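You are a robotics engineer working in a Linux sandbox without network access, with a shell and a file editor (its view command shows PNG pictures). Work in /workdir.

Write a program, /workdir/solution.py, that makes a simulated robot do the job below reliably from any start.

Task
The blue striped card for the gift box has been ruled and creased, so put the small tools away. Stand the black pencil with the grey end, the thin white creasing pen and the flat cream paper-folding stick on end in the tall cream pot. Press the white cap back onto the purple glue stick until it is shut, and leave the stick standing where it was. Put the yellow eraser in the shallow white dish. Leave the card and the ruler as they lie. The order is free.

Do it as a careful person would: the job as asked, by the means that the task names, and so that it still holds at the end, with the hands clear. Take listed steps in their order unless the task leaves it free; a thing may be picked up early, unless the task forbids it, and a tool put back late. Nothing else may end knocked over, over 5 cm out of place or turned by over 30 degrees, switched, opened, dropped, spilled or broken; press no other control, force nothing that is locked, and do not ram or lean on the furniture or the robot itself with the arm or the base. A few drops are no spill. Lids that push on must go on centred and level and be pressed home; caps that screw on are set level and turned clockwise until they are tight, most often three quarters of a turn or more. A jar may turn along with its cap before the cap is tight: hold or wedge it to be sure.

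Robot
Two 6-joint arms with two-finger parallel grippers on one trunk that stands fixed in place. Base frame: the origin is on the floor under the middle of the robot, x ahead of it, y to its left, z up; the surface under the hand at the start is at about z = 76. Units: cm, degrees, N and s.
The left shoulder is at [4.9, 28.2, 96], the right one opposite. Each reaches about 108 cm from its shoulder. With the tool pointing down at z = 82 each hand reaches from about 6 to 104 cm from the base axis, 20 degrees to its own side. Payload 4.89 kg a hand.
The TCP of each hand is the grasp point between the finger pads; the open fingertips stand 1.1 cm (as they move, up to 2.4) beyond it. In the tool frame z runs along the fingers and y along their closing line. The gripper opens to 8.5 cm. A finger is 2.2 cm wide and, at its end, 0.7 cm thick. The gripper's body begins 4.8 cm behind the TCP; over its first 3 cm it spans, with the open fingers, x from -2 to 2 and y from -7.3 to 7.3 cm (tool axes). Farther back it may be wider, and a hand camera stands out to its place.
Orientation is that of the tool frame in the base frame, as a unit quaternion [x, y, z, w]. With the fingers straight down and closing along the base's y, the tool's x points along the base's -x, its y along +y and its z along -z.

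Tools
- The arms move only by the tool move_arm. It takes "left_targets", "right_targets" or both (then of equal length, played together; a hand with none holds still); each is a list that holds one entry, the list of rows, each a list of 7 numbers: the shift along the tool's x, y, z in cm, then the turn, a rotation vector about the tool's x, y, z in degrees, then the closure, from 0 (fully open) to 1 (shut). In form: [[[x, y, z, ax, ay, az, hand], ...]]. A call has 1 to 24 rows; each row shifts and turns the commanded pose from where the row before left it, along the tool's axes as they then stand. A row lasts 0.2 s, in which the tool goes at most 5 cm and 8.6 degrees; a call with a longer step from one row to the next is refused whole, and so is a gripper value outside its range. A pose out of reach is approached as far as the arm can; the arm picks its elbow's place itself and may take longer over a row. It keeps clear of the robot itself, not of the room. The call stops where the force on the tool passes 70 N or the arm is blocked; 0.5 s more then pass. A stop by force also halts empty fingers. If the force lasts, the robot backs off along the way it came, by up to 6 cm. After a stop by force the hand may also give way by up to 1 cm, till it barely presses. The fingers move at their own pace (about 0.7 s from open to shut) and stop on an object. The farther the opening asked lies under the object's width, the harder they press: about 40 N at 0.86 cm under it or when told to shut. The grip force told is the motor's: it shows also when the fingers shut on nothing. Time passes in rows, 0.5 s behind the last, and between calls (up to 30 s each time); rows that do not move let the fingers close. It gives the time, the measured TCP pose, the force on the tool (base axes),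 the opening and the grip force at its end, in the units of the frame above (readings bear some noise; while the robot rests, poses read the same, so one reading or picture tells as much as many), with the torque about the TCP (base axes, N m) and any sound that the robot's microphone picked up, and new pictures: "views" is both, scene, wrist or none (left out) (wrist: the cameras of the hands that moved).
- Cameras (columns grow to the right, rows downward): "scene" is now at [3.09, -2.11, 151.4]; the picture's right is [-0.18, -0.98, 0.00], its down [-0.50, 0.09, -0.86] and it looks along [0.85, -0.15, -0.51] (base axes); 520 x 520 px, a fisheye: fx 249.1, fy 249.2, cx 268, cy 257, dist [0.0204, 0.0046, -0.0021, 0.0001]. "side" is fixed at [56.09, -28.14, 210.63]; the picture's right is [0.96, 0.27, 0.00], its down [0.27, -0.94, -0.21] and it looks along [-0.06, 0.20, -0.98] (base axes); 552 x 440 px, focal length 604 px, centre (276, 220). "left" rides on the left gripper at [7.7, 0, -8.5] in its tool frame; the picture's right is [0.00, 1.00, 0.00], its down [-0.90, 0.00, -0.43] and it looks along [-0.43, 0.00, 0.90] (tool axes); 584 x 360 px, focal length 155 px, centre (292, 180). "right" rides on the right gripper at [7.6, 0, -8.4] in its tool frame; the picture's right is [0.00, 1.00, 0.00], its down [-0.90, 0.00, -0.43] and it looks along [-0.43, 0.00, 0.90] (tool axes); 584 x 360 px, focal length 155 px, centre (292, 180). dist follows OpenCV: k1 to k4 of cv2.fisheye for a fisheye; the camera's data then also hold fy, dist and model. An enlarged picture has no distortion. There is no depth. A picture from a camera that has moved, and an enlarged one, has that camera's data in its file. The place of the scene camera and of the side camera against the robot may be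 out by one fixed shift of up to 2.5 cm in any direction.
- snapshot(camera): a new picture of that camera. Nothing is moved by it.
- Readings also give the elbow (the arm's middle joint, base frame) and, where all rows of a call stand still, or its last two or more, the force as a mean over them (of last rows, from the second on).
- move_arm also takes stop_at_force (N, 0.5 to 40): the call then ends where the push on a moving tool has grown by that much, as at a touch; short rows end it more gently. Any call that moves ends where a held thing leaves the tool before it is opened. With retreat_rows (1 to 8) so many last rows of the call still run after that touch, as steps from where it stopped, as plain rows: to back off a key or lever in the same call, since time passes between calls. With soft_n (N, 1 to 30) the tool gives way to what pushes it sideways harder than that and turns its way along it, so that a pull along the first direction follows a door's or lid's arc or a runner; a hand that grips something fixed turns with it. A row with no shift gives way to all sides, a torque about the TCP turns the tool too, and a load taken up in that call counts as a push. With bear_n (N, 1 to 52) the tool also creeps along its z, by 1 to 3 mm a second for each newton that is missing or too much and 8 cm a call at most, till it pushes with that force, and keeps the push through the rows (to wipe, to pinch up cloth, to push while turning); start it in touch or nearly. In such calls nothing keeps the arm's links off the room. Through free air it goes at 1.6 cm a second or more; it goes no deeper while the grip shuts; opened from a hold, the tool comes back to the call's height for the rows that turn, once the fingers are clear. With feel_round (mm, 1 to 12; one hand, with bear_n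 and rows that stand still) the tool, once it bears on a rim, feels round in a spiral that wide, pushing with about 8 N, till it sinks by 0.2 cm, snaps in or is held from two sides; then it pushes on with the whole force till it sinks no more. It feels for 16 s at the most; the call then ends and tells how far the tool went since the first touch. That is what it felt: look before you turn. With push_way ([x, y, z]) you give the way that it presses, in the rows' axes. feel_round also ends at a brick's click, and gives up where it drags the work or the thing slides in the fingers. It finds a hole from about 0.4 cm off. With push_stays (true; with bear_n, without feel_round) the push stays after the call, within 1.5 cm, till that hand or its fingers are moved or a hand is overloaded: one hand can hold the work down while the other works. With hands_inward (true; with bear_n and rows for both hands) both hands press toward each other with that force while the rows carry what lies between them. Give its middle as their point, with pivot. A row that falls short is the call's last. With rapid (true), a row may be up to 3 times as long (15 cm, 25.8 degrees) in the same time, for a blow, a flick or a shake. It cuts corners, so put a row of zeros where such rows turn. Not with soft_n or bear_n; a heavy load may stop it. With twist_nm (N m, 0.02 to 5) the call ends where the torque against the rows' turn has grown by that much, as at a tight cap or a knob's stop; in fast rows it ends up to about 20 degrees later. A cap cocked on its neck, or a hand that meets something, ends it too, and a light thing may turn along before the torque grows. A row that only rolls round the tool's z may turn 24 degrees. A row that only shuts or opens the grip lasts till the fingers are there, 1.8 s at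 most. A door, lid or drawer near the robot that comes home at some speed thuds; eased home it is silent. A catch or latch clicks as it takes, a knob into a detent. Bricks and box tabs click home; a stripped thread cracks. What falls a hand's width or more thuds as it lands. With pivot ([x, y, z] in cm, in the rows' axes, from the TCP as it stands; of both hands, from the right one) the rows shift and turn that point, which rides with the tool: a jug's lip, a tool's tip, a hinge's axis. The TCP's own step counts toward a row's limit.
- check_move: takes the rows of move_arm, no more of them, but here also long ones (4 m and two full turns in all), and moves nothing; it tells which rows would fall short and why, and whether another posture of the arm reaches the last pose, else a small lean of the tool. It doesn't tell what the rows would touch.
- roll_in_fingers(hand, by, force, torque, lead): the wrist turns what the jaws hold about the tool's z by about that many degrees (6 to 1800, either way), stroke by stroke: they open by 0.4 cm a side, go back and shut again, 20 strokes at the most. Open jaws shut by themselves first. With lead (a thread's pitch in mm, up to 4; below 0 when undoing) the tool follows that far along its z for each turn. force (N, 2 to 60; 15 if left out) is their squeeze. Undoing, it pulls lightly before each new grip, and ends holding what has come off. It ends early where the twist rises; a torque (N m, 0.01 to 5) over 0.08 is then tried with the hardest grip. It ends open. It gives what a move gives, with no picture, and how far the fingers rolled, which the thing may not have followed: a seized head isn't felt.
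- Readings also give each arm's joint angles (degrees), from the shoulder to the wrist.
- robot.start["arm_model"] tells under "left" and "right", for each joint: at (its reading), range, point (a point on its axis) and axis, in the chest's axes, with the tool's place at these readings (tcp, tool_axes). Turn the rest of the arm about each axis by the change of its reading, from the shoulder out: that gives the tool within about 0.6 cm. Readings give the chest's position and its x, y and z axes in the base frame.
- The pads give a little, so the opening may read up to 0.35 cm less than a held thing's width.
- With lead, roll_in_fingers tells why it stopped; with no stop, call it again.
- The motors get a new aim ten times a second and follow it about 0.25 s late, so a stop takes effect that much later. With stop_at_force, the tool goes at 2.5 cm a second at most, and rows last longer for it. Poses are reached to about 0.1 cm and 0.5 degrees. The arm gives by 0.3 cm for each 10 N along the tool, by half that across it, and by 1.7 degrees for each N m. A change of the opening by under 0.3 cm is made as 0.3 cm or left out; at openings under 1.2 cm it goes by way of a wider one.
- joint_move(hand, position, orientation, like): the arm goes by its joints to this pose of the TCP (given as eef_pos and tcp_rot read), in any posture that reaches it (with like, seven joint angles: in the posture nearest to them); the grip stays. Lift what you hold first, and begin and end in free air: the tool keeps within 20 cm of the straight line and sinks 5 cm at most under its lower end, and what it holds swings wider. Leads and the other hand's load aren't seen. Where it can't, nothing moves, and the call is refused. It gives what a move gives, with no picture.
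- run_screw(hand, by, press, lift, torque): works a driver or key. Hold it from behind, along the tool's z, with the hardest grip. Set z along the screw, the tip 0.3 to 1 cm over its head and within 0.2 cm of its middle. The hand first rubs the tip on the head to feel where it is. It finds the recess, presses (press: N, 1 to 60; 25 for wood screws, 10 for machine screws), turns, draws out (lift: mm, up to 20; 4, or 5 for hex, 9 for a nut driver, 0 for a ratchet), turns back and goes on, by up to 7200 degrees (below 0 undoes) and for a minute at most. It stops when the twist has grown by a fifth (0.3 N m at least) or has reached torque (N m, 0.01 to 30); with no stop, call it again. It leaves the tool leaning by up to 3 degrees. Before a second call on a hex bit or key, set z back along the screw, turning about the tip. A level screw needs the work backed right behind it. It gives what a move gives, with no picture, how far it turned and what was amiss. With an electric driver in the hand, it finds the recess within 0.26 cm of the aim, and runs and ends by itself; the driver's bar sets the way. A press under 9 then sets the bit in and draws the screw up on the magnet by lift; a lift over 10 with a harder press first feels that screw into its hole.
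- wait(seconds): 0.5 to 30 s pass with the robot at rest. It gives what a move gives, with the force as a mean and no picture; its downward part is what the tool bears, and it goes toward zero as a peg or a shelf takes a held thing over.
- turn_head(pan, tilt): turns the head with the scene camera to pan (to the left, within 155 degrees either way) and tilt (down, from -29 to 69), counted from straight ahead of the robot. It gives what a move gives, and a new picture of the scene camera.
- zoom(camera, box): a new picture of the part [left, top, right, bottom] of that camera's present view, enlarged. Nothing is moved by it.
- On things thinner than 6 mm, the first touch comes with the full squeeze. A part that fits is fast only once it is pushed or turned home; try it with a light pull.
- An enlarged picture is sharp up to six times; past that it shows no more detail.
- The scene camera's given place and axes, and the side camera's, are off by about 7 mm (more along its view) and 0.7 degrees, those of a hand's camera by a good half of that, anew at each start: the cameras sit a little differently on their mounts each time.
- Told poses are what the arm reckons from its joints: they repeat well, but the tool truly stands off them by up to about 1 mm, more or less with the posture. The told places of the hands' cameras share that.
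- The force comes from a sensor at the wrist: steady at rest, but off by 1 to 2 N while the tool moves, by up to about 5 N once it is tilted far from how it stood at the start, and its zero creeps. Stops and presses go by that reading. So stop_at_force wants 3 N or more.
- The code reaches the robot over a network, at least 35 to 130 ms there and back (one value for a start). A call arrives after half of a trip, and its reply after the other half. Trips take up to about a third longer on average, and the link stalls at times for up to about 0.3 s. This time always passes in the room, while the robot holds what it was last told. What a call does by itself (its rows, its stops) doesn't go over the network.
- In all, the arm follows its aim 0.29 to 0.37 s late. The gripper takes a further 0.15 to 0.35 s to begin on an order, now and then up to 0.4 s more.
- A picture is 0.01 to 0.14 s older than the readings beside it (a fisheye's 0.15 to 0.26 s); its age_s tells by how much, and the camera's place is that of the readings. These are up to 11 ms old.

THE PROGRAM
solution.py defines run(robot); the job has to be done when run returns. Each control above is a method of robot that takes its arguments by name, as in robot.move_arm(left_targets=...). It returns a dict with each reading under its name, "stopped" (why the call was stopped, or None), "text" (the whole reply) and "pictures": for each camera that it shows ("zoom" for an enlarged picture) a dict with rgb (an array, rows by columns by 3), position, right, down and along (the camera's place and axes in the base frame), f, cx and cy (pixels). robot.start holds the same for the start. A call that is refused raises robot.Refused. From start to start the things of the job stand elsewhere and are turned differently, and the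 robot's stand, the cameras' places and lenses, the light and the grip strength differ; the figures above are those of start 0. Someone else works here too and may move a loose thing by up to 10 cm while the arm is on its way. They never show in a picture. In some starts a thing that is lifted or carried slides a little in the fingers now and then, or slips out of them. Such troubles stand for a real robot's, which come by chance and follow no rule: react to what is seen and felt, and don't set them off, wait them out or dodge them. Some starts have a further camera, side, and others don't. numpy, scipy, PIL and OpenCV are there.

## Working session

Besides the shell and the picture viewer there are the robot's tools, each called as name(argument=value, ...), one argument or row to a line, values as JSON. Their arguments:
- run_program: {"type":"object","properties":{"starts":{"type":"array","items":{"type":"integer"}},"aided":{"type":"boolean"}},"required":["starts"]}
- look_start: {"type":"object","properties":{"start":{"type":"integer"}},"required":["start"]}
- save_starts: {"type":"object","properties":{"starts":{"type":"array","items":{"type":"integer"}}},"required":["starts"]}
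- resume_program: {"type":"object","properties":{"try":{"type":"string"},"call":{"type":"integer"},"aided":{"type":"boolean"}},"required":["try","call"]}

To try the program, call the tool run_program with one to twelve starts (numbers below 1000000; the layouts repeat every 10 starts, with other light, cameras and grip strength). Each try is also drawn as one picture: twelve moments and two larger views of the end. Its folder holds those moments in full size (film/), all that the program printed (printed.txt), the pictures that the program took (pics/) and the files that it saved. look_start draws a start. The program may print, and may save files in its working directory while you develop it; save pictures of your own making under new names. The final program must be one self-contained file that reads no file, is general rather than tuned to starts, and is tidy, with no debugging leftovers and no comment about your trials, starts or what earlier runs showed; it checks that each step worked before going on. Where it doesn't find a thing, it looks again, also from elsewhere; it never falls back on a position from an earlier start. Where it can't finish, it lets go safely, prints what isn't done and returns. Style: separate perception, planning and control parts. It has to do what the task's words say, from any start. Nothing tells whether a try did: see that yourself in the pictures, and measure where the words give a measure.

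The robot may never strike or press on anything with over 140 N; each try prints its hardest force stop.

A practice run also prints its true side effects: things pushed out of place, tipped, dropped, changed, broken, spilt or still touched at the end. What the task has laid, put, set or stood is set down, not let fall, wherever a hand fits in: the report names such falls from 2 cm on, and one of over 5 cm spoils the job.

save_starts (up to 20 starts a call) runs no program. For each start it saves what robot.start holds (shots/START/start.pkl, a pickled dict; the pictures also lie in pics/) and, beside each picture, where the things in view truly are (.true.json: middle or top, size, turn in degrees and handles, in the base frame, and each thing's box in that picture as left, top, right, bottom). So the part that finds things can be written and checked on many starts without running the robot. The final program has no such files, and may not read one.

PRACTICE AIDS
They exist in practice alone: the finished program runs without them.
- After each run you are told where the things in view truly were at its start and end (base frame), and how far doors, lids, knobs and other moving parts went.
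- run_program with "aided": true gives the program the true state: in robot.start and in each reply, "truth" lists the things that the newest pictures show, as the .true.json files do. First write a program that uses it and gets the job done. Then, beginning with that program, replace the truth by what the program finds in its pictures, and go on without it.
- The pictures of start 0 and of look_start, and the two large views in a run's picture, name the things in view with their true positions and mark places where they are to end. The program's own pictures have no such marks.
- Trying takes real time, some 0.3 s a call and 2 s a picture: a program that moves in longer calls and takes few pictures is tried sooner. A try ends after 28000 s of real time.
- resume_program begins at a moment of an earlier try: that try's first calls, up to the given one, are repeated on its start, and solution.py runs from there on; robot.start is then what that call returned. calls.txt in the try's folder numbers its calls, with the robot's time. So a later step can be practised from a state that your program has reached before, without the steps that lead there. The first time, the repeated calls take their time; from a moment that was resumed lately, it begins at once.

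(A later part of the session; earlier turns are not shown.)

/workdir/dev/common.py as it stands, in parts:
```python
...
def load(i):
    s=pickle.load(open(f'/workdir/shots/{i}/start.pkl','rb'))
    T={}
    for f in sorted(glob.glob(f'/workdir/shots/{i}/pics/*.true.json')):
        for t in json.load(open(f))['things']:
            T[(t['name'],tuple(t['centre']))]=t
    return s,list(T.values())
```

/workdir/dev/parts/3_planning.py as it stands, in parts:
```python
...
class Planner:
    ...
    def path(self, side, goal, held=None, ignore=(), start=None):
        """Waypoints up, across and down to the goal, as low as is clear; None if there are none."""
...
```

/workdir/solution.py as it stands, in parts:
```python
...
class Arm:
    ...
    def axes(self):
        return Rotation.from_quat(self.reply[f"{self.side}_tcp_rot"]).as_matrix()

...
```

```bash
cd /workdir && cat dev/parts/0_head.py dev/parts/1_things.py dev/parts/2_truth.py dev/parts/3_planning.py
```

```text
"""Put the small craft tools away and shut the glue stick.

Perception finds the things in the hand cameras' pictures by their colours and
fits their shapes to the edges. Planning picks an arm, grasps and paths that
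stay in reach and clear of everything. Control moves the arms, and the job runs
the steps, checking each one and trying again where it did not work.

Units are cm, degrees and N. A hand pose is (x, y, z, yaw, pitch): the fingers
close along a level line, and at pitch 0 they point straight down.
"""
import itertools
from collections import Counter, namedtuple
from dataclasses import dataclass, field, replace

import cv2
import numpy as np
from scipy.spatial.transform import Rotation

# ----------------------------------------------------------------------------
# Things and frames
# ----------------------------------------------------------------------------

UP = np.array([0.0, 0.0, 1.0])
NOMINAL_DESK = 76.0
FINGERTIP = 2.44
FINGER_HALF_WIDTH = 1.1
FULL_GAP = 8.5

Size = namedtuple("Size", "length width thickness")
SIZES = {
    "pencil": Size(15.3, 0.75, 0.72),
    "pen": Size(13.6, 1.0, 1.0),
    "folding stick": Size(14.3, 2.0, 0.6),
    "eraser": Size(4.6, 1.9, 1.1),
    "cap": Size(2.5, 2.26, 2.26),
    "glue stick": Size(7.4, 2.1, 2.1),
    "pot": Size(9.0, 6.3, 6.3),
    "dish": Size(3.7, 10.2, 10.2),
}
RODS = ("folding stick", "pen", "pencil")
POT_BORE = 2.7
POT_FLOOR = 0.7
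DISH_FLOOR = 0.5
CAP_BORE = 0.9
NECK_RADIUS = 0.87
CAP_TRAVEL = 1.6


def unit(v):
    return v / np.maximum(np.linalg.norm(v, axis=-1, keepdims=True), 1e-9)


def wrap(angle):
    return (angle + 180.0) % 360.0 - 180.0


def level(yaw):
    """The level unit vector (or vectors) with this heading."""
    yaw = np.radians(yaw)
    return np.stack([np.cos(yaw), np.sin(yaw), np.zeros_like(yaw)], axis=-1)


def heading(v):
    return np.degrees(np.arctan2(v[..., 1], v[..., 0]))


def tool_axes(yaw, pitch):
    """The matrix (or matrices) whose columns are the tool's x, y and z."""
    yaw, pitch = np.broadcast_arrays(np.asarray(yaw, float), np.radians(pitch))
    ahead, sin, cos = level(yaw), np.sin(pitch)[..., None], np.cos(pitch)[..., None]
    return np.stack([sin * UP - cos * ahead, level(yaw + 90.0), -sin * ahead - cos * UP], axis=-1)


def pose_with(tool_point, place, yaw, pitch):
    """The hand pose that brings a point of the tool frame to a place."""
    return np.r_[place - tool_axes(yaw, pitch) @ tool_point, yaw, pitch]


def shifted(pose, shift):
    return pose + np.r_[shift, 0.0, 0.0]


def at_height(pose, z):
    return shifted(pose, (z - pose[2]) * UP)


@dataclass(frozen=True)
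class Thing:
    """A thing's middle, the direction of its length (to its point or top) and of its width."""
    name: str
    centre: np.ndarray
    axis: np.ndarray
    across: np.ndarray

    @classmethod
    def along(cls, name, centre, axis):
        """The thing with its width level."""
        return cls(name, np.asarray(centre, float), axis, level(heading(axis) + 90.0))

    @property
    def size(self):
        return SIZES[self.name]

    @property
    def foot(self):
        return self.centre - self.axis * self.size.length / 2

    @property
    def top(self):
        return self.centre + self.axis * self.size.length / 2

    @property
    def upright(self):
        return self.axis[2] > 0.9

    def in_tool(self, origin, axes):
        return Thing(self.name, (self.centre - origin) @ axes, self.axis @ axes, self.across @ axes)

    def in_base(self, origin, axes):
        return Thing(self.name, origin + axes @ self.centre, axes @ self.axis, axes @ self.across)


@dataclass
class World:
    """What is known of the desk: its height and right edge, the job's things, and other clutter."""
    desk: float = NOMINAL_DESK
    right_edge: float = -50.0
    things: dict = field(default_factory=dict)
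    clutter: np.ndarray = field(default_factory=lambda: np.zeros((0, 3)))


from scipy.spatial import cKDTree
import pickle
NAMES={'graphite pencil':'pencil','creasing pen':'pen','paper burnisher':'folding stick','eraser':'eraser','glue stick cap':'cap','glue stick':'glue stick','brush pot':'pot','bead dish':'dish'}
class Spy:
    def __init__(s,robot):
        s.r=robot; s.start=robot.start; s.Refused=robot.Refused; s.T={}; s.log=[]; s.note(robot.start); s.last=robot.start; s.tag=None
    def note(s,r):
        for t in r.get('truth',[]):
            if t['name'] in NAMES: s.T[NAMES[t['name']]]=t
    def __getattr__(s,k):
        def f(**kw):
            r=getattr(s.r,k)(**kw); s.note(r)
            if 'left_eef_pos' in r: s.last=r
            if 'heard' in r['text']: print('  [',[l for l in r['text'].splitlines() if 'heard' in l],r['clock'],']')
            if k in('zoom','snapshot'):
                s.log.append(dict(tag=s.tag,side=kw['camera'],pic=list(r['pictures'].values())[0],truth=dict(s.T),read={a:b for a,b in s.last.items() if a not in('pictures','truth','text')}))
            return r
        return f
    def dump(s):
        pickle.dump(dict(start=s.start,log=s.log),open('log.pkl','wb'))
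        print(' '*2500)
def from_truth(n,t):
    if n in('pot','dish','glue stick','cap'): ax=UP.copy()
    else:
        L=SIZES[n]; h=t['foot_top_z'][1]-t['foot_top_z'][0]
        el=0 if h<L.thickness+0.25 else np.arcsin(min(1,h/np.hypot(L.length,L.thickness*0.7)))-np.arctan2(L.thickness*0.7,L.length)
        ax=level(t['yaw'])*np.cos(el)+UP*np.sin(el)
    return Thing.along(n,t['centre'],ax)
class Eyes:
    def __init__(s,robot,world,arms):
        s.robot,s.world,s.arms=robot,world,arms; s.mount={}
        for k,a in arms.items():
            p=robot.start['pictures'][k]
            s.mount[k]=((p['position']-a.position)@a.axes,np.array([p['right'],p['down'],p['along']])@a.axes,p)
    def shot(s,arm,pts,tag):
        o,A,p=s.mount[arm.side]; q=((pts-arm.position)@arm.axes-o)@A.T
        uv=q[:,:2]/np.maximum(q[:,2:],1)*p['f']+[p['cx'],p['cy']]
        lo=np.clip(uv.min(0),0,[560,340]); hi=np.clip(uv.max(0),lo+20,[584,360])
        s.robot.tag=tag; s.robot.zoom(camera=arm.side,box=[int(v) for v in(*lo,*hi)])
    def calibrate(s,arm):
        s.robot.tag=('calib',); s.robot.zoom(camera=arm.side,box=[200,185,384,275])
    def survey(s):
        for k in s.arms:
            s.robot.tag=('wide',); s.robot.snapshot(camera=k)
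            u0=160 if k=='left' else 424-2*144
            u0+=-20 if k=='left' else 50
            for i in range(2):
                for j in range(2):
                    s.robot.tag=('survey',); s.robot.zoom(camera=k,box=[u0+144*i,20+88*j,u0+144*i+146,20+88*j+90])
        for n,t in s.robot.T.items(): s.world.things[n]=from_truth(n,t)
        s.fixpot(); s.world.right_edge=-55+min(0,s.robot.start and 0)
    def fixpot(s):
        pot=s.world.things['pot']
        for n in RODS:
            t=from_truth(n,s.robot.T[n])
            if t.centre[2]>80:
                a=t.axis.copy()
                if (t.centre-pot.centre)[:2]@a[:2]<0: a[2]*=-1
                s.world.things[n]=Thing.along(n,t.centre,a)
            else: s.world.things[n]=t
    def box(s,t,r):
        return np.array([e+(r+t.size.width/2)*level(a) for e in(t.foot,t.top) for a in range(0,360,45)])
    def locate(s,arm,n,r):
        s.shot(arm,s.box(s.world.things[n],r),('locate',n,r,arm.held and arm.held.name))
        t=from_truth(n,s.robot.T[n])
        for m,old in s.world.things.items():
            if np.linalg.norm(old.centre-s.robot.T[m]['centre'])>0.25: print('  !! moved',m,old.centre,s.robot.T[m],s.robot.last['clock'])
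        s.world.things[n]=t; return t
    def contents(s,arm):
        p=s.world.things['pot']
        s.shot(arm,np.array([p.top+6*UP+6*level(a) for a in range(0,360,45)]+[p.foot]),('contents',)); s.fixpot()
    def in_hand(s,arm):
        h=arm.held; w=h.in_base(arm.position,arm.axes)
        s.shot(arm,s.box(w,1.0),('held',h.name,h.centre,h.axis)); T=s.robot.T[h.name]
        c=(np.array(T['centre'])-arm.position)@arm.axes
        print('    truth',T['centre'],T['yaw'],T['tilt'],T['foot_top_z'],'d',(c-h.centre).round(2))
        if np.linalg.norm(c-h.centre)<0.3: return h
        if h.name in RODS:
            a=unit((c-[-0.5,0,2.2])*[1,0,1])*np.sign(h.axis[0]); return Thing(h.name,c*[1,0,1],a,h.across)
        return Thing(h.name,c*[1,0,1],h.axis,h.across)

# ----------------------------------------------------------------------------
# Planning
# ----------------------------------------------------------------------------

SAFE_HEIGHT = 21.0
HOVER = 4.0
REST = {"left": np.array([42.0, 30.0, 128.0, 0.0, -22.0]),
        "right": np.array([42.0, -30.0, 128.0, 0.0, -22.0])}
YAWS = np.arange(-180.0, 180.0, 15.0)
UNUSABLE = 1e3

Grasp = namedtuple("Grasp", "side pose gap")
Insertion = namedtuple("Insertion", "yaw lean foot")


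class Kinematics:
    """Closed-form joint angles of one arm in its elbow-up posture."""

    def __init__(self, model, chest):
        points, axes = np.array(model["point"]) + chest, np.array(model["axis"])
        normal = axes[1]
        spans = np.diff(points, axis=0)
        spans = np.linalg.norm(spans - np.outer(spans @ normal, normal), axis=1)
        self.base = points[0]
        self.upper_arm, self.forearm, self.wrist = spans[2], spans[3], spans[5]
        self.offset = (points[6] - points[0]) @ normal
        self.hand = np.linalg.norm(np.array(model["tcp"]) + chest - points[6])
        self.sense = np.sign(axes[0][2])
        self.limits = np.delete(np.array(model["range"]), 2, axis=0)

    def solve(self, poses):
        """Joint angles, the angle left to the nearest limit, and points along the arm's links."""
        axes = tool_axes(poses[:, 3], poses[:, 4])
        x, z = axes[..., 0], axes[..., 2]
        hub = poses[:, :3] - self.hand * z - self.base
        sine = self.offset / np.maximum(np.hypot(hub[:, 0], hub[:, 1]), abs(self.offset))
        swing = heading(hub) - np.degrees(np.arcsin(sine))
        out, normal = level(swing), level(swing + 90.0)
        link = unit(np.cross(z, normal))
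        knuckle = hub - self.wrist * link
        wrist = knuckle - self.offset * normal
        reach = np.linalg.norm(wrist, axis=1)
        bend = np.arccos(np.clip((reach ** 2 - self.upper_arm ** 2 - self.forearm ** 2)
                                 / (2 * self.upper_arm * self.forearm), -1, 1))
        lean = (np.arctan2(np.sum(wrist * out, 1), wrist[:, 2])
                - np.arctan2(self.forearm * np.sin(bend), self.upper_arm + self.forearm * np.cos(bend)))
        flex = lean + bend + np.arctan2(link[:, 2], np.sum(link * out, 1))
        sideways = np.degrees(np.arcsin(np.sum(z * normal, 1)))
        roll = np.arctan2(np.sum(np.cross(x, link) * z, 1), -np.sum(link * x, 1))
        joints = np.c_[self.sense * swing, np.degrees(np.c_[lean, bend, flex]),
                       90.0 - self.sense * sideways, self.sense * np.degrees(roll)]
        slack = np.c_[joints - self.limits[:, 0], self.limits[:, 1] - joints,
                      75.0 - np.abs(sideways), joints[:, 2] - 12.0, 50.0 - 90.0 * np.abs(sine)].min(axis=1)
        elbow = self.upper_arm * (np.sin(lean)[:, None] * out + np.cos(lean)[:, None] * UP)
        links = [hub, knuckle, (knuckle + wrist) / 2]
        links += [wrist + share * (elbow - wrist) for share in np.linspace(0, 1, 7)]
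        return joints, slack, np.stack(links, axis=1) + self.base


LINK_RADIUS = 6.0


def hand_spheres(gap):
    """Spheres (x, y, z, radius) in the tool frame that cover the gripper and its camera."""
    half = gap / 2
    finger = [(x, half + 0.37, 2.05, 0.4) for x in (-0.7, 0.0, 0.7)]
    finger += [(x, half + 0.68, z, 0.72) for x in (-0.45, 0.45) for z in (1.1, 0.1, -0.9)]
    finger += [(0, half + 1.7, -2.9, 1.7), (0, 0.55 * half + 3.0, -5.2, 1.8), (0, 4.9, -7.4, 2.0),
               (0, 1.5, -7.0, 2.3), (0, 2.0, -9.0, 2.3)]
    body = [(0, 0, z, 4.3) for z in (-12.5, -16.5, -20.5)]
    body += [(-4.3, 0, -9.9, 2.1), (-4.3, 0, -11.5, 2.1), (7.95, 0, -10.2, 2.4), (5.0, 0, -11.8, 1.3)]
    return np.vstack([finger, np.array(finger) * [1, -1, 1, 1], body])


def thing_spheres(thing):
    """Spheres that fill a slim thing."""
    length, width, thickness = thing.size
    if thing.name in ("cap", "glue stick"):
        length += 0.4 * thickness
    steps = np.linspace(-0.5, 0.5, int(2 * length / thickness)) * (length - thickness)
    lanes = np.linspace(-0.5, 0.5, 3) * (width - thickness) if width > 1.5 * thickness else [0.0]
    return np.array([[*(thing.centre + step * thing.axis + lane * thing.across), thickness / 2]
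                     for step in steps for lane in lanes])


def distance_to(thing, points):
    """How far points lie from a thing's surface; the pot and the dish are hollow."""
    length, width, thickness = thing.size
    offset = points - thing.centre
    along = offset @ thing.axis
    offset = offset - along[..., None] * thing.axis
    if thing.name in RODS or thing.name == "eraser":
        play = (width - thickness) / 2
        offset = offset - np.clip(offset @ thing.across, -play, play)[..., None] * thing.across
        beyond = np.maximum(np.abs(along) - (length - thickness) / 2, 0)
        return np.hypot(np.linalg.norm(offset, axis=-1), beyond) - thickness / 2
    aside, beyond = np.linalg.norm(offset, axis=-1) - width / 2, np.abs(along) - length / 2
    if thing.name in ("pot", "dish"):
        aside = np.maximum(aside, -aside - (SIZES["pot"].width / 2 - POT_BORE))
    return np.hypot(np.maximum(aside, 0), np.maximum(beyond, 0)) + np.minimum(np.maximum(aside, beyond), 0)


def carried(poses, points):
    """Points of the tool frame at each of the poses."""
    return poses[:, None, :3] + np.einsum("nij,kj->nki", tool_axes(poses[:, 3], poses[:, 4]), points[:, :3])


def hanging_end(held):
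    """The free end of a held rod and the direction to it, in the tool frame."""
    way = held.axis * np.sign(held.axis[0])
    return held.centre + way * held.size.length / 2, way


def pitch_to_hang(way):
    """The pitch at which this direction of the tool frame points straight down."""
    return -np.degrees(np.arctan2(way[0], way[2]))


def insertion_pose(held, pot, insertion, height):
    """The hand pose with the rod's end on the insertion line, at a height above the pot's foot."""
    end, way = hanging_end(held)
    slope = np.tan(np.radians(insertion.lean)) * level(insertion.yaw)
    place = pot.foot + insertion.foot + height * UP + (height - POT_FLOOR) * slope
    return pose_with(end, place, insertion.yaw, pitch_to_hang(way) + insertion.lean)


def capping_pose(held, stick, yaw, aside, height, tilt):
    """The hand pose that puts the low inner lip of the tilted cap beside the stick's top edge."""
    pitch = pitch_to_hang(-held.axis)
    lip = held.foot + CAP_BORE * level(yaw) @ tool_axes(yaw, pitch)
    return pose_with(lip, stick.top + (NECK_RADIUS + aside) * level(yaw) + height * UP, yaw, pitch + tilt)


class Planner:
    """Chooses grasps, places and paths by reach and by clearance."""

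    def __init__(self, start, world, arms):
        chest = np.array(start["chest position"])
        self.kinematics = {side: Kinematics(start["arm_model"][side], chest) for side in arms}
        self.world, self.arms = world, arms

    def clearance(self, side, poses, gap, held=None, ignore=()):
        """For each pose: the joint angles, their slack, and the free room round hand, load and arm."""
        joints, slack, links = self.kinematics[side].solve(poses)
        spheres = hand_spheres(gap)
        if held is not None:
            spheres = np.vstack([spheres, thing_spheres(held)[::2]])
            ignore = (*ignore, held.name)
        points = np.concatenate([carried(poses, spheres), links], axis=1)
        radii = np.r_[spheres[:, 3], np.full(links.shape[1], LINK_RADIUS)]
        room = np.where(radii > 1.2, points[..., 2] - self.world.desk, np.inf)
        room[:, len(spheres):] -= SIZES["pot"].length
        room = np.minimum(room, points[..., 1] - self.world.right_edge)
        for name, thing in self.world.things.items():
            if name not in ignore:
                room = np.minimum(room, distance_to(thing, points))
        bulky = radii > 1.2
        for *centre, radius in self.resting_arm("left" if side == "right" else "right"):
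            room[:, bulky] = np.minimum(room[:, bulky], np.linalg.norm(points[:, bulky] - centre, axis=-1) - radius)
        return joints, slack, (room - radii).min(axis=1)

    def resting_arm(self, side):
        """Spheres round an arm in its rest pose."""
        pose = REST[side][None]
        hand = carried(pose, np.array([[0, 0, -3.0], [2.0, 0, -10.0], [0, 0, -17.0]]))[0]
        links = self.kinematics[side].solve(pose)[2][0]
        return [(*centre, 9.5) for centre in hand] + [(*centre, LINK_RADIUS + 2.0) for centre in links]

    def costs(self, side, sequences, gap, held=None, ignore=()):
        """The cost of each sequence of poses: low where it is easy to reach and well clear."""
        sequences = np.array(sequences)
        poses = sequences.reshape(-1, 5)
        joints, slack, room = self.clearance(side, poses, gap, held, ignore)
        cost = (3.0 / np.clip(room, 0.1, 4.0) + 30.0 / np.clip(slack, 1.0, 30.0) + np.abs(joints[:, 5]) / 300.0
                + self.clutter_cost(poses, gap) + UNUSABLE * ((slack < 4.0) | (room < 0.1)))
        return cost.reshape(sequences.shape[:2]).max(axis=1)

    def clutter_cost(self, poses, gap):
        """A cost for coming near places that other things may fill."""
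        if not len(self.world.clutter):
            return np.zeros(len(poses))
        spheres = hand_spheres(gap)
        room = cKDTree(self.world.clutter).query(carried(poses, spheres), distance_upper_bound=6.0)[0]
        return 2.0 * np.clip(1.5 - (room - spheres[:, 3]).min(axis=1), 0, None)

    def grasp_options(self, thing):
        """Poses that grasp a thing, each with a cost for how well it suits the next step."""
        floor = self.world.desk + 0.1
        yaw = heading(thing.axis)
        if thing.name in RODS:
            for sense, (pitch, cost) in itertools.product((1, -1), ((20, 0.0), (12, 0.7), (4, 2.5))):
                by_point = sense < 0 and thing.name != "folding stick"
                inset = {"pen": 2.5, "pencil": 2.2}[thing.name] if by_point else 1.5
                place = thing.centre - sense * thing.axis * (thing.size.length / 2 - inset)
                corner = [-FINGER_HALF_WIDTH, 0, FINGERTIP]
                yield (pose_with(corner, np.r_[place[:2], floor], yaw + 90 + 90 * sense, pitch),
                       cost + 0.8 * by_point + 0.3 * (sense < 0))
        elif thing.name == "eraser":
            for turn, pitch in itertools.product((0, 180), (0, -15, 15)):
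                drop = FINGER_HALF_WIDTH * abs(np.sin(np.radians(pitch)))
                place = np.r_[thing.centre[:2], floor + 0.15 + drop]
                yield pose_with([0, 0, FINGERTIP], place, yaw + turn, pitch), abs(pitch) / 10
        else:
            for turn in YAWS:
                yield pose_with([0, 0, FINGERTIP], thing.foot + 0.75 * UP, turn, 0), 0.0

    def grasps(self, thing, sides, options=None):
        """The usable grasps of a thing as (cost, grasp), the best first."""
        poses, extra = map(np.array, zip(*(options or self.grasp_options(thing))))
        sequences = [[pose, shifted(pose, HOVER * UP), shifted(pose, 2 * HOVER * UP)] for pose in poses]
        found = []
        for side, (play, tight) in itertools.product(sides, ((1.8, 0.0), (0.8, 1.0))):
            gap = thing.size.width + play
            costs = self.costs(side, sequences, gap, ignore=[thing.name]) + extra + tight
            costs += 2.0 * self.hidden(thing, np.array(sequences)[:, 1])
            found += [(cost, Grasp(side, pose, gap)) for cost, pose in zip(costs, poses) if cost < UNUSABLE]
        return sorted(found, key=lambda entry: entry[0])

    def hidden(self, thing, poses):
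        """Whether another thing stands between the hand camera and this one."""
        eyes = carried(poses, np.array([[7.7, 0, -8.5]]))
        sight = eyes + np.linspace(0, 1, 20)[:, None] * (thing.centre - eyes)
        others = [other for other in self.world.things.values() if other.name != thing.name and other.upright]
        return np.any([distance_to(other, sight).min(axis=1) < 1.2 for other in others], axis=0)

    def insertions(self, side, held, pot, failed=()):
        """Straight ways for a held rod down into the pot, past its contents, as (cost, way)."""
        radius, play = held.size.thickness / 2, (held.size.width - held.size.thickness) / 2
        grid = np.array(list(itertools.product(YAWS, (3, 7, 11, 15, 19), np.arange(-1.5, 1.6, 0.5),
                                               np.arange(-1.8, 1.9, 0.3))))
        ahead, aside = level(grid[:, 0]), level(grid[:, 0] + 90.0)
        feet = grid[:, 2:3] * ahead + grid[:, 3:4] * aside
        slopes = UP + np.tan(np.radians(grid[:, 1:2])) * ahead
        line = pot.foot + POT_FLOOR * UP + feet[:, None] + np.arange(0.2, 14, 0.6)[:, None] * slopes[:, None]
        line = np.concatenate([line + lane * aside[:, None] for lane in {-play, 0.0, play}], axis=1)
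        to_wall = POT_BORE - np.linalg.norm((line - pot.centre)[..., :2], axis=-1)
        room = np.where(line[..., 2] < pot.top[2] + 0.5, to_wall, np.inf).min(axis=1) - radius
        cost = 1.0 / np.clip(room, 0.05, 0.7) + UNUSABLE * (room < 0.2) + (19 - grid[:, 1]) / 12
        for name in RODS:
            if name != held.name and name in self.world.things:
                room = distance_to(self.world.things[name], line).min(axis=1) - radius
                cost += 5.0 * np.clip(0.7 - room, 0, None)
        for way in failed:
            cost += 6.0 * np.clip(1.5 - np.linalg.norm(feet - way.foot, axis=1), 0, None)
        per_yaw = len(grid) // len(YAWS)
        best = (np.argsort(cost.reshape(len(YAWS), -1))[:, :10] + per_yaw * np.arange(len(YAWS))[:, None]).ravel()
        ways = [Insertion(grid[i, 0], grid[i, 1], feet[i]) for i in best]
        sequences = [[insertion_pose(held, pot, way, height) for height in (POT_FLOOR, 2.2, 4.0, 11.0)]
                     for way in ways]
        cost = cost[best] + 0.6 * self.costs(side, sequences, held.size.width + 0.8, ignore=[held.name])
        return [(cost[i], ways[i]) for i in np.argsort(cost) if cost[i] < UNUSABLE / 2]

    def yaws(self, side, poses_at, gap, ignore):
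        """The usable headings for a step, as (cost, yaw); poses_at gives the step's poses at a heading."""
        costs = self.costs(side, [poses_at(yaw) for yaw in YAWS], gap, ignore=ignore)
        costs += np.abs(wrap(YAWS - self.arms[side].pose[3])) / 200.0
        return [(costs[i], YAWS[i]) for i in np.argsort(costs) if costs[i] < UNUSABLE]

    def path(self, side, goal, held=None, ignore=(), start=None):
        """Waypoints up, across and down to the goal, as low as is clear; None if there are none."""
        arm = self.arms[side]
        start = arm.pose if start is None else start
        gap = arm.gap if held is None else held.size.width
        ends = self.clearance(side, np.array([start, goal]), gap, held, ignore)[2]
        turn = wrap(goal[3] - start[3])
        roomy = np.r_[60.0, np.sign(REST[side][1]) * 12.0]
        for detour, height, turn in itertools.product((False, True), (0, 10, 14, 18, SAFE_HEIGHT + 1, 28, 34),
                                                      (turn, turn - np.copysign(360.0, turn))):
            end = np.r_[goal[:3], start[3] + turn, goal[4]]
            top = max(self.world.desk + height, min(start[2], end[2]))
            across = [at_height(start, max(top, start[2])), at_height(end, max(top, end[2]))]
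            if detour:
                across[1:1] = [np.r_[roomy, top, start[3], 0.0], np.r_[roomy, top, end[3], 0.0]]
            waypoints = np.array([start, *across, end])
            legs = [np.linspace(a, b, 2 + int(np.linalg.norm((b - a) / [1.5, 1.5, 1.5, 6, 6])))
                    for a, b in zip(waypoints, waypoints[1:])]
            poses = np.vstack(legs)
            joints, slack, room = self.clearance(side, poses, gap, held, ignore)
            from_ends = np.linalg.norm(poses[:, None, :3] - waypoints[[0, -1], :3], axis=-1)
            needed = np.minimum(2.0, (ends - 0.3 + 0.2 * from_ends).min(axis=1))
            needed[:len(legs[0])] = min(0.3, ends[0] - 0.1)
            needed[-len(legs[-1]):] = min(0.3, ends[1] - 0.1)
            if np.all(room >= needed) and slack[1:].min() > 2.0 and np.abs(np.diff(joints, axis=0)).max() < 25.0:
                return list(waypoints[1:])
        return None
```

```bash
cd /workdir && cat dev/parts/4_control.py dev/parts/5_job.py dev/fake.py dev/common.py dev/mont.py
```

```text
# ----------------------------------------------------------------------------
# Control
# ----------------------------------------------------------------------------

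class Setback(Exception):
    """A step did not work out and has to be begun anew."""


class Arm:
    """Moves one hand and keeps track of its commanded pose and its readings."""

    def __init__(self, robot, side):
        self.robot, self.side = robot, side
        self.reply = robot.start
        self.aim, self.aim_axes = self.position, self.axes
        self.closure = 1.0 - min(self.gap / FULL_GAP, 1.0)
        self.held = None

    @property
    def position(self):
        return np.array(self.reply[f"{self.side}_eef_pos"], float)

    @property
    def axes(self):
        return Rotation.from_quat(self.reply[f"{self.side}_tcp_rot"]).as_matrix()

    @property
    def gap(self):
        return float(self.reply[f"{self.side}_finger_gap"])

    @property
    def push(self):
        """How hard the tool presses down."""
        return float(self.reply[f"{self.side}_wrist_force"][2])

    @property
    def pose(self):
        """The commanded hand pose."""
        x, y, z = self.aim_axes.T
        return np.r_[self.aim, heading(y) - 90.0, np.degrees(np.arctan2(x[2], -z[2]))]

    def heard(self, sound):
        return any(line.startswith("heard") and sound in line for line in self.reply["text"].splitlines())

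    def move(self, *waypoints, step=4.0, turn=7.5, rest=0, touch=None):
        """Go through the waypoints. With a touch force given, tell whether a touch ended the move."""
        poses, last = [], self.pose
        whole_turns = 360.0 * np.round((waypoints[0][3] - last[3]) / 360.0)
        last[3] += whole_turns
        for pose in waypoints:
            change = pose - last
            rows = max(np.linalg.norm(change[:3]) / step, np.linalg.norm(change[3:]) / turn)
            if rows > 0.002:
                shares = np.ones(int(np.ceil(rows)))
                if step > 1.0 and rows > 0.5:
                    shares = np.r_[0.4, shares, 0.3]
                poses += [last + share * change for share in np.cumsum(shares) / shares.sum()]
            last = pose
        poses += [last] * (rest or int(not poses))
        options = {} if touch is None else {"stop_at_force": touch}
        for chunk in np.array_split(np.array(poses), -(-len(poses) // 24)):
            stopped = self.send(chunk, options)
            if stopped and touch is not None and "force" in stopped:
                return True
            if stopped:
                raise Setback(f"the {self.side} arm stopped: {stopped}")
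        return False

    def send(self, poses, options):
        """Run one call; tell why it ended early, if it did."""
        rows, position, axes = [], self.aim, self.aim_axes
        for pose in poses:
            new_axes = tool_axes(pose[3], pose[4])
            turn = Rotation.from_matrix(axes.T @ new_axes).as_rotvec(degrees=True)
            rows.append([float(v) for v in (*((pose[:3] - position) @ axes), *turn, self.closure)])
            position, axes = pose[:3], new_axes
        self.reply = self.robot.move_arm(**{f"{self.side}_targets": [rows]}, **options)
        stopped = self.reply["stopped"]
        if not stopped and np.linalg.norm(self.position - position) > 0.6 + abs(self.push) / 15.0:
            stopped = "it fell short"
        turned_as_told = Rotation.from_matrix(axes.T @ self.axes).magnitude() < np.radians(1.0)
        self.aim = self.position if stopped else position
        self.aim_axes = axes if turned_as_told or not stopped else self.axes
        return stopped

    def travel(self, waypoints):
        """Move through free air, and take up what the commanded pose has drifted by."""
        self.move(*waypoints, step=4.0 if self.held is None else 3.0)
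        error = self.position - self.aim
        if np.linalg.norm(error) > 0.12:
            self.aim = self.aim + 0.8 * error
            self.move(waypoints[-1])

    def set_gap(self, gap):
        self.closure = float(np.clip(1.0 - gap / FULL_GAP, 0.0, 1.0))
        self.move(self.pose, rest=3)

    def release(self, play):
        self.held = None
        self.set_gap(self.gap + play)


# ----------------------------------------------------------------------------
# The job
# ----------------------------------------------------------------------------

class Job:
    ATTEMPTS = 5

    def __init__(self, robot):
        self.robot = robot
        self.world = World()
        self.arms = {side: Arm(robot, side) for side in ("left", "right")}
        self.eyes = Eyes(robot, self.world, self.arms)
        self.planner = Planner(robot.start, self.world, self.arms)
        self.done = set()
        self.failed_insertions = []

    def go(self, arm, goal, ignore=()):
        for other in self.arms.values():
            if other is not arm:
                self.rest(other)
        path = self.planner.path(arm.side, goal, arm.held, ignore)
        if path is None:
            raise Setback(f"the {arm.side} arm has no clear path")
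        arm.travel(path)

    def rest(self, arm):
        goal = REST[arm.side]
        if np.linalg.norm(arm.pose[:3] - goal[:3]) > 1.0:
            arm.travel(self.planner.path(arm.side, goal, arm.held))

    def look_from_above(self, arm, name, lead=4.0, height=SAFE_HEIGHT):
        thing = self.world.things[name]
        def poses_at(yaw):
            return [np.r_[(thing.centre + lead * level(yaw))[:2], self.world.desk + height, yaw, 0.0]]
        for _, yaw in self.planner.yaws(arm.side, poses_at, arm.gap, ()):
            self.go(arm, poses_at(yaw)[0])
            return self.eyes.locate(arm, name, 12.0)
        raise Setback(f"the {name} is out of reach")

    def choose_grasp(self, name, onward_cost, sides):
        thing = self.world.things[name]
        best = (UNUSABLE, None)
        tried = Counter()
        for cost, grasp in self.planner.grasps(thing, sides):
            tried[grasp.side] += 1
            if tried[grasp.side] <= 3 and cost < best[0]:
                held = thing.in_tool(grasp.pose[:3], tool_axes(*grasp.pose[3:]))
                cost += onward_cost(grasp.side, held)
                if cost < best[0]:
                    best = (cost, grasp)
        if best[1] is None:
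            raise Setback(f"there is no way to grasp the {name}")
        print('  grasp',name,round(best[0],1),best[1].side,best[1].pose.round(1),best[1].gap)
        return best[1]

    def pick(self, name, onward_cost, target):
        grasp = self.choose_grasp(name, onward_cost, self.arms)
        arm = self.arms[grasp.side]
        self.look_from_above(arm, target)
        thing = self.world.things[name]
        arm.closure = 1 - grasp.gap / FULL_GAP
        self.go(arm, at_height(grasp.pose, self.world.desk + SAFE_HEIGHT))
        seen = self.eyes.locate(arm, name, 12.0)
        if np.linalg.norm(seen.centre - thing.centre) > 1: raise Setback('moved 1')
        self.go(arm, shifted(grasp.pose, HOVER * UP), [name])
        seen = self.eyes.locate(arm, name, 2.0)
        if np.linalg.norm(seen.centre - thing.centre) > 0.3: raise Setback('moved 2')
        if arm.move(shifted(grasp.pose, 0.4 * UP), step=0.5, touch=4.0):
            raise Setback('touched early')
        if name in RODS:
            t=arm.move(shifted(grasp.pose, -0.5 * UP), step=0.12, touch=3.0)
            print('  desk touch',t,(arm.position-grasp.pose[:3]).round(2))
            arm.move(shifted(arm.pose, 0.08 * UP))
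        else:
            arm.move(grasp.pose)
        arm.set_gap(0.0)
        print('  gap',arm.gap,arm.reply[arm.side+'_grip_force'],arm.push)
        arm.held = thing.in_tool(arm.position, arm.axes)
        arm.move(shifted(arm.pose, 3.0 * UP), step=1.0)
        self.check_held(arm)
        del self.world.things[name]
        return arm

    def check_held(self, arm):
        if arm.gap < 0.3:
            name, arm.held = arm.held.name, None
            raise Setback(f"the {name} is not in the hand")
        old=arm.held
        arm.held = self.eyes.in_hand(arm)
        print('  in hand',arm.gap,(arm.held.centre-old.centre).round(2),(arm.held.axis-old.axis).round(3))

    def stand_in_pot(self, name):
        def onward_cost(side, held):
            ways = self.planner.insertions(side, held, self.world.things["pot"])
            return ways[0][0] if ways else UNUSABLE
        arm = self.pick(name, onward_cost, "pot")
        pot = self.world.things["pot"]
        failed=[]
        for _ in range(4):
            for cost, way in self.planner.insertions(arm.side, arm.held, pot, failed)[:60]:
                if self.planner.path(arm.side, insertion_pose(arm.held, pot, way, 11.0), arm.held): break
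            print('  way',round(cost,1),way)
            self.go(arm, insertion_pose(arm.held, pot, way, 11.0))
            self.check_held(arm)
            pot = self.eyes.locate(arm, "pot", 2.0)
            arm.move(insertion_pose(arm.held, pot, way, 10.0))
            t = arm.move(insertion_pose(arm.held, pot, way, POT_FLOOR+0.7), step=0.4, touch=3.0)
            t = t or arm.move(insertion_pose(arm.held, pot, way, POT_FLOOR-0.7), step=0.15, touch=3.0)
            h=(arm.position+arm.axes@hanging_end(arm.held)[0])[2]-pot.foot[2]
            print('  touch',t,round(h,2))
            self.check_held(arm)
            if h<1.5: break
            failed.append(way)
            arm.move(insertion_pose(arm.held, pot, way, 11.0),step=1.0)
        arm.release(0.8)
        arm.move(shifted(arm.pose, -4.0 * arm.aim_axes[:, 2]), step=0.8)
        self.eyes.contents(arm)
        self.look_from_above(arm, "pot", 7.0)
        self.eyes.contents(arm)
        for n in RODS:
            t=self.world.things[n]; print('    ',n,(t.foot-pot.foot).round(1),(t.top-pot.foot).round(1))

    def put_in_dish(self, name):
        def poses(held, yaw):
            dish = self.world.things["dish"]
            down = np.cross(held.axis, held.across); down *= np.sign(down[2])
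            return [pose_with(held.centre, dish.foot + (DISH_FLOOR + 0.55 + h) * UP, yaw, pitch_to_hang(down)) for h in (5.0, 1.0, 0.0)]
        def options(side, held):
            return self.planner.yaws(side, lambda yaw: poses(held, yaw), 3.0, [name])
        arm = self.pick(name, lambda side, held: (options(side, held) or [(UNUSABLE,)])[0][0], "dish")
        yaw = options(arm.side, arm.held)[0][1]
        self.go(arm, poses(arm.held, yaw)[0])
        self.check_held(arm)
        self.eyes.locate(arm, "dish", 2.0)
        p = poses(arm.held, yaw)
        arm.move(p[0])
        t = arm.move(p[1], step=0.5, touch=3.0) or arm.move(shifted(p[2], -0.6 * UP), step=0.15, touch=3.0)
        print('  touch',t,(arm.position-p[2][:3]).round(2))
        arm.release(0.9)
        arm.move(p[0], step=1.5)
        self.look_from_above(arm, "dish")
        print('    ',self.eyes.locate(arm, name, 4.0).centre-self.world.things['dish'].foot)

    def shut_glue(self, name):
        def options(side, held):
            stick = self.world.things["glue stick"]
            return self.planner.yaws(side, lambda yaw: [capping_pose(held, stick, yaw, *a) for a in ((0, 1.2, 0), (0.5, -0.2, 20), (0, -2.4, 0))], 4.0, ["cap", "glue stick"])
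        arm = self.pick(name, lambda side, held: (options(side, held) or [(UNUSABLE,)])[0][0], "glue stick")
        yaw = options(arm.side, arm.held)[0][1]
        at = lambda *a: capping_pose(arm.held, self.world.things["glue stick"], yaw, *a)
        self.go(arm, at(1.2, 1.5, 0))
        self.check_held(arm)
        self.eyes.locate(arm, "glue stick", 1.0)
        arm.move(at(0.5, 0.5, 20), step=0.8, turn=4.0)
        t = (arm.move(at(0.5, -0.2, 20), at(-0.2, -0.2, 20), step=0.1, touch=3.0)
             or arm.move(*[at(-0.2, -0.2, tilt) for tilt in (15, 10, 5, 0)], step=0.2, turn=1.3, touch=3.0)
             or arm.move(at(-0.1, -0.7, 0), at(0, -1.25, 0), step=0.1, touch=3.0))
        print('  hooked',not t)
        arm.move(at(0, -2.4, 0), step=0.1, rest=2)
        print('  snap',arm.heard('snap'),arm.push)
        arm.move(shifted(arm.pose, 0.5 * UP), step=0.3)
        arm.release(2.0)
        arm.move(shifted(arm.pose, 4.0 * UP), step=1.5)
        self.eyes.locate(arm, "glue stick", 1.5)
        print('    ',self.eyes.locate(arm, "cap", 1.5).centre-self.world.things['glue stick'].foot)

    def run(self):
        steps = {"cap": self.shut_glue, "eraser": self.put_in_dish, **{name: self.stand_in_pot for name in RODS}}
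        for arm in self.arms.values():
            self.eyes.calibrate(arm)
        self.survey()
        for name, step in steps.items():
            for _ in range(3):
                try:
                    print(name, self.arms['left'].reply['clock'], self.arms['right'].reply['clock'])
                    step(name)
                    break
                except Setback as e:
                    print('SETBACK', e)
                    for arm in self.arms.values():
                        arm.held = None
                        arm.move(at_height(arm.pose, max(arm.pose[2], 100)))
                    self.survey()
        self.survey()

    def survey(self):
        for arm in self.arms.values():
            self.rest(arm)
            arm.set_gap(FULL_GAP)
        self.eyes.survey()


def run(robot):
    job = Job(Spy(robot))
    try:
        job.run()
    finally:
        job.robot.dump()
import sys,time; sys.path[:0]=['/workdir','/workdir/dev']
from common import *
import solution as S
from solution import *
for i in range(10):
    s,T=load(i)
    class R: start=s
    arms={k:Arm(R,k) for k in('left','right')}; w=World(right_edge=-55)
    for t in T:
        if t['name'] in NAMES: w.things[NAMES[t['name']]]=from_truth(NAMES[t['name']],t)
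    P=Planner(s,w,arms)
    if i==0:
        for k,a in arms.items(): print(P.kinematics[k].solve(a.pose[None])[0].round(1),s[k+'_joint angles'],[x.round(0) for x in P.kinematics[k].solve(REST[k][None])[:2]])
        print(P.kinematics['right'].solve(np.array([[60,-5,125,90,0.]]))[0])
    print(i,[P.path(k,REST[k]) is not None for k in arms],end=' ')
    for n in ('cap','eraser')+RODS:
        t0=time.time(); g=P.grasps(w.things[n],arms); c,gr=g[0]; o=''
        if n in RODS:
            held=w.things[n].in_tool(gr.pose[:3],tool_axes(*gr.pose[3:])); ws=P.insertions(gr.side,held,w.things['pot'])
            p=P.path(gr.side,insertion_pose(held,w.things['pot'],ws[0][1],11),held,start=shifted(gr.pose,3*UP))
            o=f'{ws[0][0]:.1f} {ws[0][1].yaw} {p and len(p)}'
        print(f'|{n[:6]} {c:.1f} {gr.side[0]} {gr.pose[3]:.0f} {gr.pose[4]:.0f} {o} {time.time()-t0:.2f}s',end='')
    print()
import pickle, json, glob, numpy as np
def load(i):
    s=pickle.load(open(f'/workdir/shots/{i}/start.pkl','rb'))
    T={}
    for f in sorted(glob.glob(f'/workdir/shots/{i}/pics/*.true.json')):
        for t in json.load(open(f))['things']:
            T[(t['name'],tuple(t['centre']))]=t
    return s,list(T.values())
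#!/usr/bin/env python3
import sys, numpy as np, cv2, os
# usage: mont.py out cols scale files...
out,cols,sc=sys.argv[1],int(sys.argv[2]),float(sys.argv[3])
ims=[]
for f in sys.argv[4:]:
    im=cv2.imread(f)
    if im is None: continue
    if sc!=1: im=cv2.resize(im,None,fx=sc,fy=sc,interpolation=cv2.INTER_AREA if sc<1 else cv2.INTER_CUBIC)
    p=f.split('/'); lab=(p[1] if len(p)>2 else '')+' '+os.path.basename(f)[:-4]
    cv2.putText(im,lab,(3,12),0,0.42,(0,0,0),3);cv2.putText(im,lab,(3,12),0,0.42,(0,255,255),1)
    ims.append(im)
h=max(i.shape[0] for i in ims); w=max(i.shape[1] for i in ims)
rows=(len(ims)+cols-1)//cols
M=np.zeros((rows*h,cols*w,3),np.uint8)
for k,i in enumerate(ims): M[k//cols*h:k//cols*h+i.shape[0],k%cols*w:k%cols*w+i.shape[1]]=i
cv2.imwrite(out,M)
```

```bash
cd /workdir && python - <<'E'
import sys; sys.path[:0]=['dev']
from common import *
s,T=load(0)
m=s['arm_model']['left']
for k,v in m.items(): print(k,v)
E
python - <<'E'
p='/workdir/dev/parts/3_planning.py'
s=open(p).read()
s=s.replace("""        self.upper_arm, self.forearm, self.wrist = spans[2], spans[3], spans[5]
""","""        self.upper_arm, self.forearm = spans[2], spans[3]
        self.wrist = abs((points[6] - points[5]) @ axes[5])
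""")
s=s.replace("""np.linalg.norm(np.array(model["tcp"]) + chest - points[6])""","""abs((np.array(model["tcp"]) + chest - points[5]) @ axes[6])""")
open(p,'w').write(s)
E
cat > dev/build.sh <<'E'
#!/bin/bash
cd /workdir
if [ "$1" = truth ]; then cat dev/parts/{0_head,1_things,2_truth,3_planning,4_control,5_job}.py > solution.py; fi
E
chmod +x dev/build.sh; dev/build.sh truth; python dev/fake.py
```

```text
at [4.69, 12.01, 0.0, 80.82, 92.83, 90.11, 4.55]
range [[-170.0, 170.0], [-95.0, 112.0], [0.0, 0.0], [2.0, 164.0], [-66.0, 273.0], [-170.0, 170.0], [-175.0, 175.0]]
point [[6.0, 42.0, 0.0], [4.87, 28.25, 0.0], [4.87, 28.25, 0.0], [14.76, 40.58, 41.57], [53.78, 37.38, 39.63], [52.74, 24.72, 39.63], [62.71, 23.92, 29.63]]
axis [[0.0, 0.0, -1.0], [0.0818, 0.9966, 0.0], [0.0, 0.0, 0.0], [0.0818, 0.9966, 0.0], [-0.0818, -0.9966, 0.0], [0.9966, -0.0818, -0.0001], [-0.0001, -0.002, 1.0]]
slides [False, False, False, False, False, False, False]
tcp [62.71, 23.95, 15.42]
tool_axes [[-1.0, 0.0025, -0.0001], [0.0024, 1.0, 0.002], [0.0001, 0.002, -1.0]]
[[ 4.7 12.  80.8 92.8 90.   4.4]] [4.7, 12.0, 0.0, 80.8, 92.8, 90.1, 4.6] [array([[ -3., -28.,  98.,  92.,  89.,  -3.]]), array([9.])]
[[11.9  2.2 91.8 94.2 90.  11.9]] [11.9, 2.2, 0.0, 91.8, 94.2, 90.0, 11.9] [array([[ -3., -28.,  98.,  92.,  89.,  -3.]]), array([9.])]
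[[ 22.61292757  24.57241398  43.62263931  68.19505328  90.
  -67.38707243]]
0 [True, True] |cap 2.6 r 60 0  0.01s|eraser 1.8 r 32 0  0.01s|foldin 2.2 r 252 20 3.0 -15.0 3 0.25s|pen 2.2 l 76 20 3.3 15.0 3 0.12s|pencil 1.9 l 46 20 2.8 15.0 3 0.18s
1 [True, True] |cap 2.5 l -150 0  0.01s|eraser 2.1 r 36 0  0.00s|foldin 2.7 r 95 20 3.1 -30.0 3 0.20s|pen 3.1 r 307 20 3.4 -30.0 3 0.12s|pencil 2.2 l 120 20 2.7 -30.0 3 0.19s
2 [True, True] |cap 2.2 r 15 0  0.01s|eraser 2.0 r 92 0  0.01s|foldin 1.9 r 27 20 3.0 -15.0 3 0.21s|pen 2.3 l 180 20 3.4 15.0 3 0.12s|pencil 1.8 l 1 20 2.8 15.0 3 0.19s
3 [True, True] |cap 1.8 r 45 0  0.01s|eraser 3.1 r 43 0  0.00s|foldin 2.2 l 10 20 3.0 15.0 3 0.20s|pen 3.1 r -45 20 4.0 -15.0 3 0.12s|pencil 1.9 l 338 20 2.7 0.0 3 0.19s
4 [True, True] |cap 2.4 r 60 0  0.01s|eraser 2.0 r -42 0  0.00s|foldin 2.4 l 205 20 3.0 30.0 3 0.21s|pen 3.8 l 173 20 4.0 30.0 3 0.12s|pencil 3.3 r 148 20 2.8 30.0 3 0.19s
5 [True, True] |cap 1.8 l -30 0  0.01s|eraser 2.9 r 75 0  0.00s|foldin 2.6 r 20 12 3.1 -30.0 3 0.21s|pen 3.8 r 100 12 3.5 -30.0 5 0.16s|pencil 2.3 l 337 20 2.6 -45.0 3 0.20s
6 [True, True] |cap 1.8 r 45 0  0.01s|eraser 2.0 r 79 0  0.00s|foldin 2.2 r 144 20 2.9 30.0 3 0.21s|pen 2.1 l 220 20 3.3 30.0 3 0.13s|pencil 2.0 l 286 20 2.8 30.0 3 0.19s
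7 [True, True] |cap 2.5 r 45 0  0.01s|eraser 2.1 r 277 0  0.00s|foldin 1.8 r 20 20 3.1 -15.0 3 0.21s|pen 2.9 r 111 20 3.4 -15.0 3 0.12s|pencil 3.3 l -158 20 2.9 15.0 3 0.23s
8 [True, True] |cap 1.8 r 45 0  0.01s|eraser 1.8 l -15 0  0.01s|foldin 2.1 r 265 20 3.1 -30.0 3 0.21s|pen 1.9 r 79 20 3.3 -30.0 3 0.12s|pencil 1.8 l 350 20 2.7 0.0 3 0.19s
9 [True, True] |cap 1.8 r 30 0  0.01s|eraser 2.4 r 68 0  0.01s|foldin 3.5 r -82 12 3.3 -105.0 3 0.21s|pen 2.1 r 117 20 3.5 -120.0 3 0.13s|pencil 2.9 r 4 20 3.1 -120.0 3 0.20s
```

run_program(
  starts=[0],
  aided=true,
)

```text
start 0: the program crashed; ended at 4 s after 4 calls; force stops 0; side effects: none; picture: runs/008_start0/film.png
truly, at the start (base frame, cm): graphite pencil middle [72.1, 27.5, 76.4], turned -134.0 degrees; brush pot middle [47.7, 2.2, 80.5], turned -115.0 degrees; creasing pen middle [81.0, -9.4, 76.5], turned -104.0 degrees; paper burnisher middle [70.7, -11.5, 76.3], turned 72.0 degrees; glue stick middle [40.9, -3.5, 79.7], turned 127.0 degrees; eraser middle [66.6, 2.6, 76.5], turned -148.0 degrees; bead dish middle [51.9, -30.7, 77.9], turned 5.0 degrees; striped card middle [77.5, 20.4, 76.0], its own corners [[62.5, 31.4, 76.0], [62.3, 10.0, 76.0], [92.0, 9.6, 76.0], [92.2, 31.1, 76.0]], 100% lying open; gift tag middle [67.0, -26.0, 76.0], its own corners [[62.3, -23.4, 76.0], [62.8, -29.4, 76.0], [71.7, -28.6, 76.0], [71.2, -22.6, 76.0]], 100% lying open; bonbon charm middle [70.4, 39.0, 76.3], turned -117.0 degrees; glue stick cap middle [48.0, 10.0, 77.2], turned -90.0 degrees; gift tag middle [66.5, -35.5, 76.0], its own corners [[62.4, -32.0, 76.0], [61.7, -37.9, 76.0], [70.6, -39.0, 76.0], [71.3, -33.1, 76.0]], 100% lying open
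truly, at the end (base frame, cm): graphite pencil middle [72.1, 27.5, 76.4], turned -134.0 degrees; brush pot middle [47.7, 2.2, 80.5], turned -115.0 degrees; creasing pen middle [81.0, -9.4, 76.5], turned -104.0 degrees; paper burnisher middle [70.7, -11.5, 76.3], turned 72.0 degrees; glue stick middle [40.9, -3.5, 79.7], turned 127.0 degrees; eraser middle [66.6, 2.6, 76.5], turned -148.0 degrees; bead dish middle [51.9, -30.7, 77.9], turned 5.0 degrees; gift tag middle [67.0, -26.0, 76.0], its own corners [[62.3, -23.4, 76.0], [62.8, -29.4, 76.0], [71.7, -28.6, 76.0], [71.2, -22.6, 76.0]], 100% lying open; gift tag middle [66.5, -35.5, 76.0], its own corners [[62.4, -32.0, 76.0], [61.7, -37.9, 76.0], [70.6, -39.0, 76.0], [71.3, -33.1, 76.0]], 100% lying open; glue stick cap middle [48.0, 10.0, 77.2], turned -90.0 degrees
                                                                                                                                                                                                                                                                                                                                                                                                                                                                                                                                                                                                                                                                                                                                                                                                                                                                                                                                                                                                                                                                                                                                                                                                                                                                                                                                                                                                                                                                                                                                                                                                                          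                                             
Traceback (most recent call last):
  File "solution.py", line 798, in run
    job.run()
    ~~~~~~~^^
  File "solution.py", line 773, in run
    self.survey()
    ~~~~~~~~~~~^^
  File "solution.py", line 790, in survey
    self.rest(arm)
    ~~~~~~~~~^^^^^
  File "solution.py", line 631, in rest
    arm.travel(self.planner.path(arm.side, goal, arm.held))
    ~~~~~~~~~~^^^^^^^^^^^^^^^^^^^^^^^^^^^^^^^^^^^^^^^^^^^^^
  File "solution.py", line 588, in travel
    self.move(*waypoints, step=4.0 if self.held is None else 3.0)
    ~~~~~~~~~^^^^^^^^^^^^^^^^^^^^^^^^^^^^^^^^^^^^^^^^^^^^^^^^^^^^
TypeError: <run_path>.Arm.move() argument after * must be an iterable, not NoneType
```

```bash
cd /workdir && sed -i 's/right_edge: float = -50.0/right_edge: float = -55.0/' dev/parts/1_things.py && sed -i "s/print(' '\*2500)/pass/" dev/parts/2_truth.py && dev/build.sh truth
```

```text
(no output)
```

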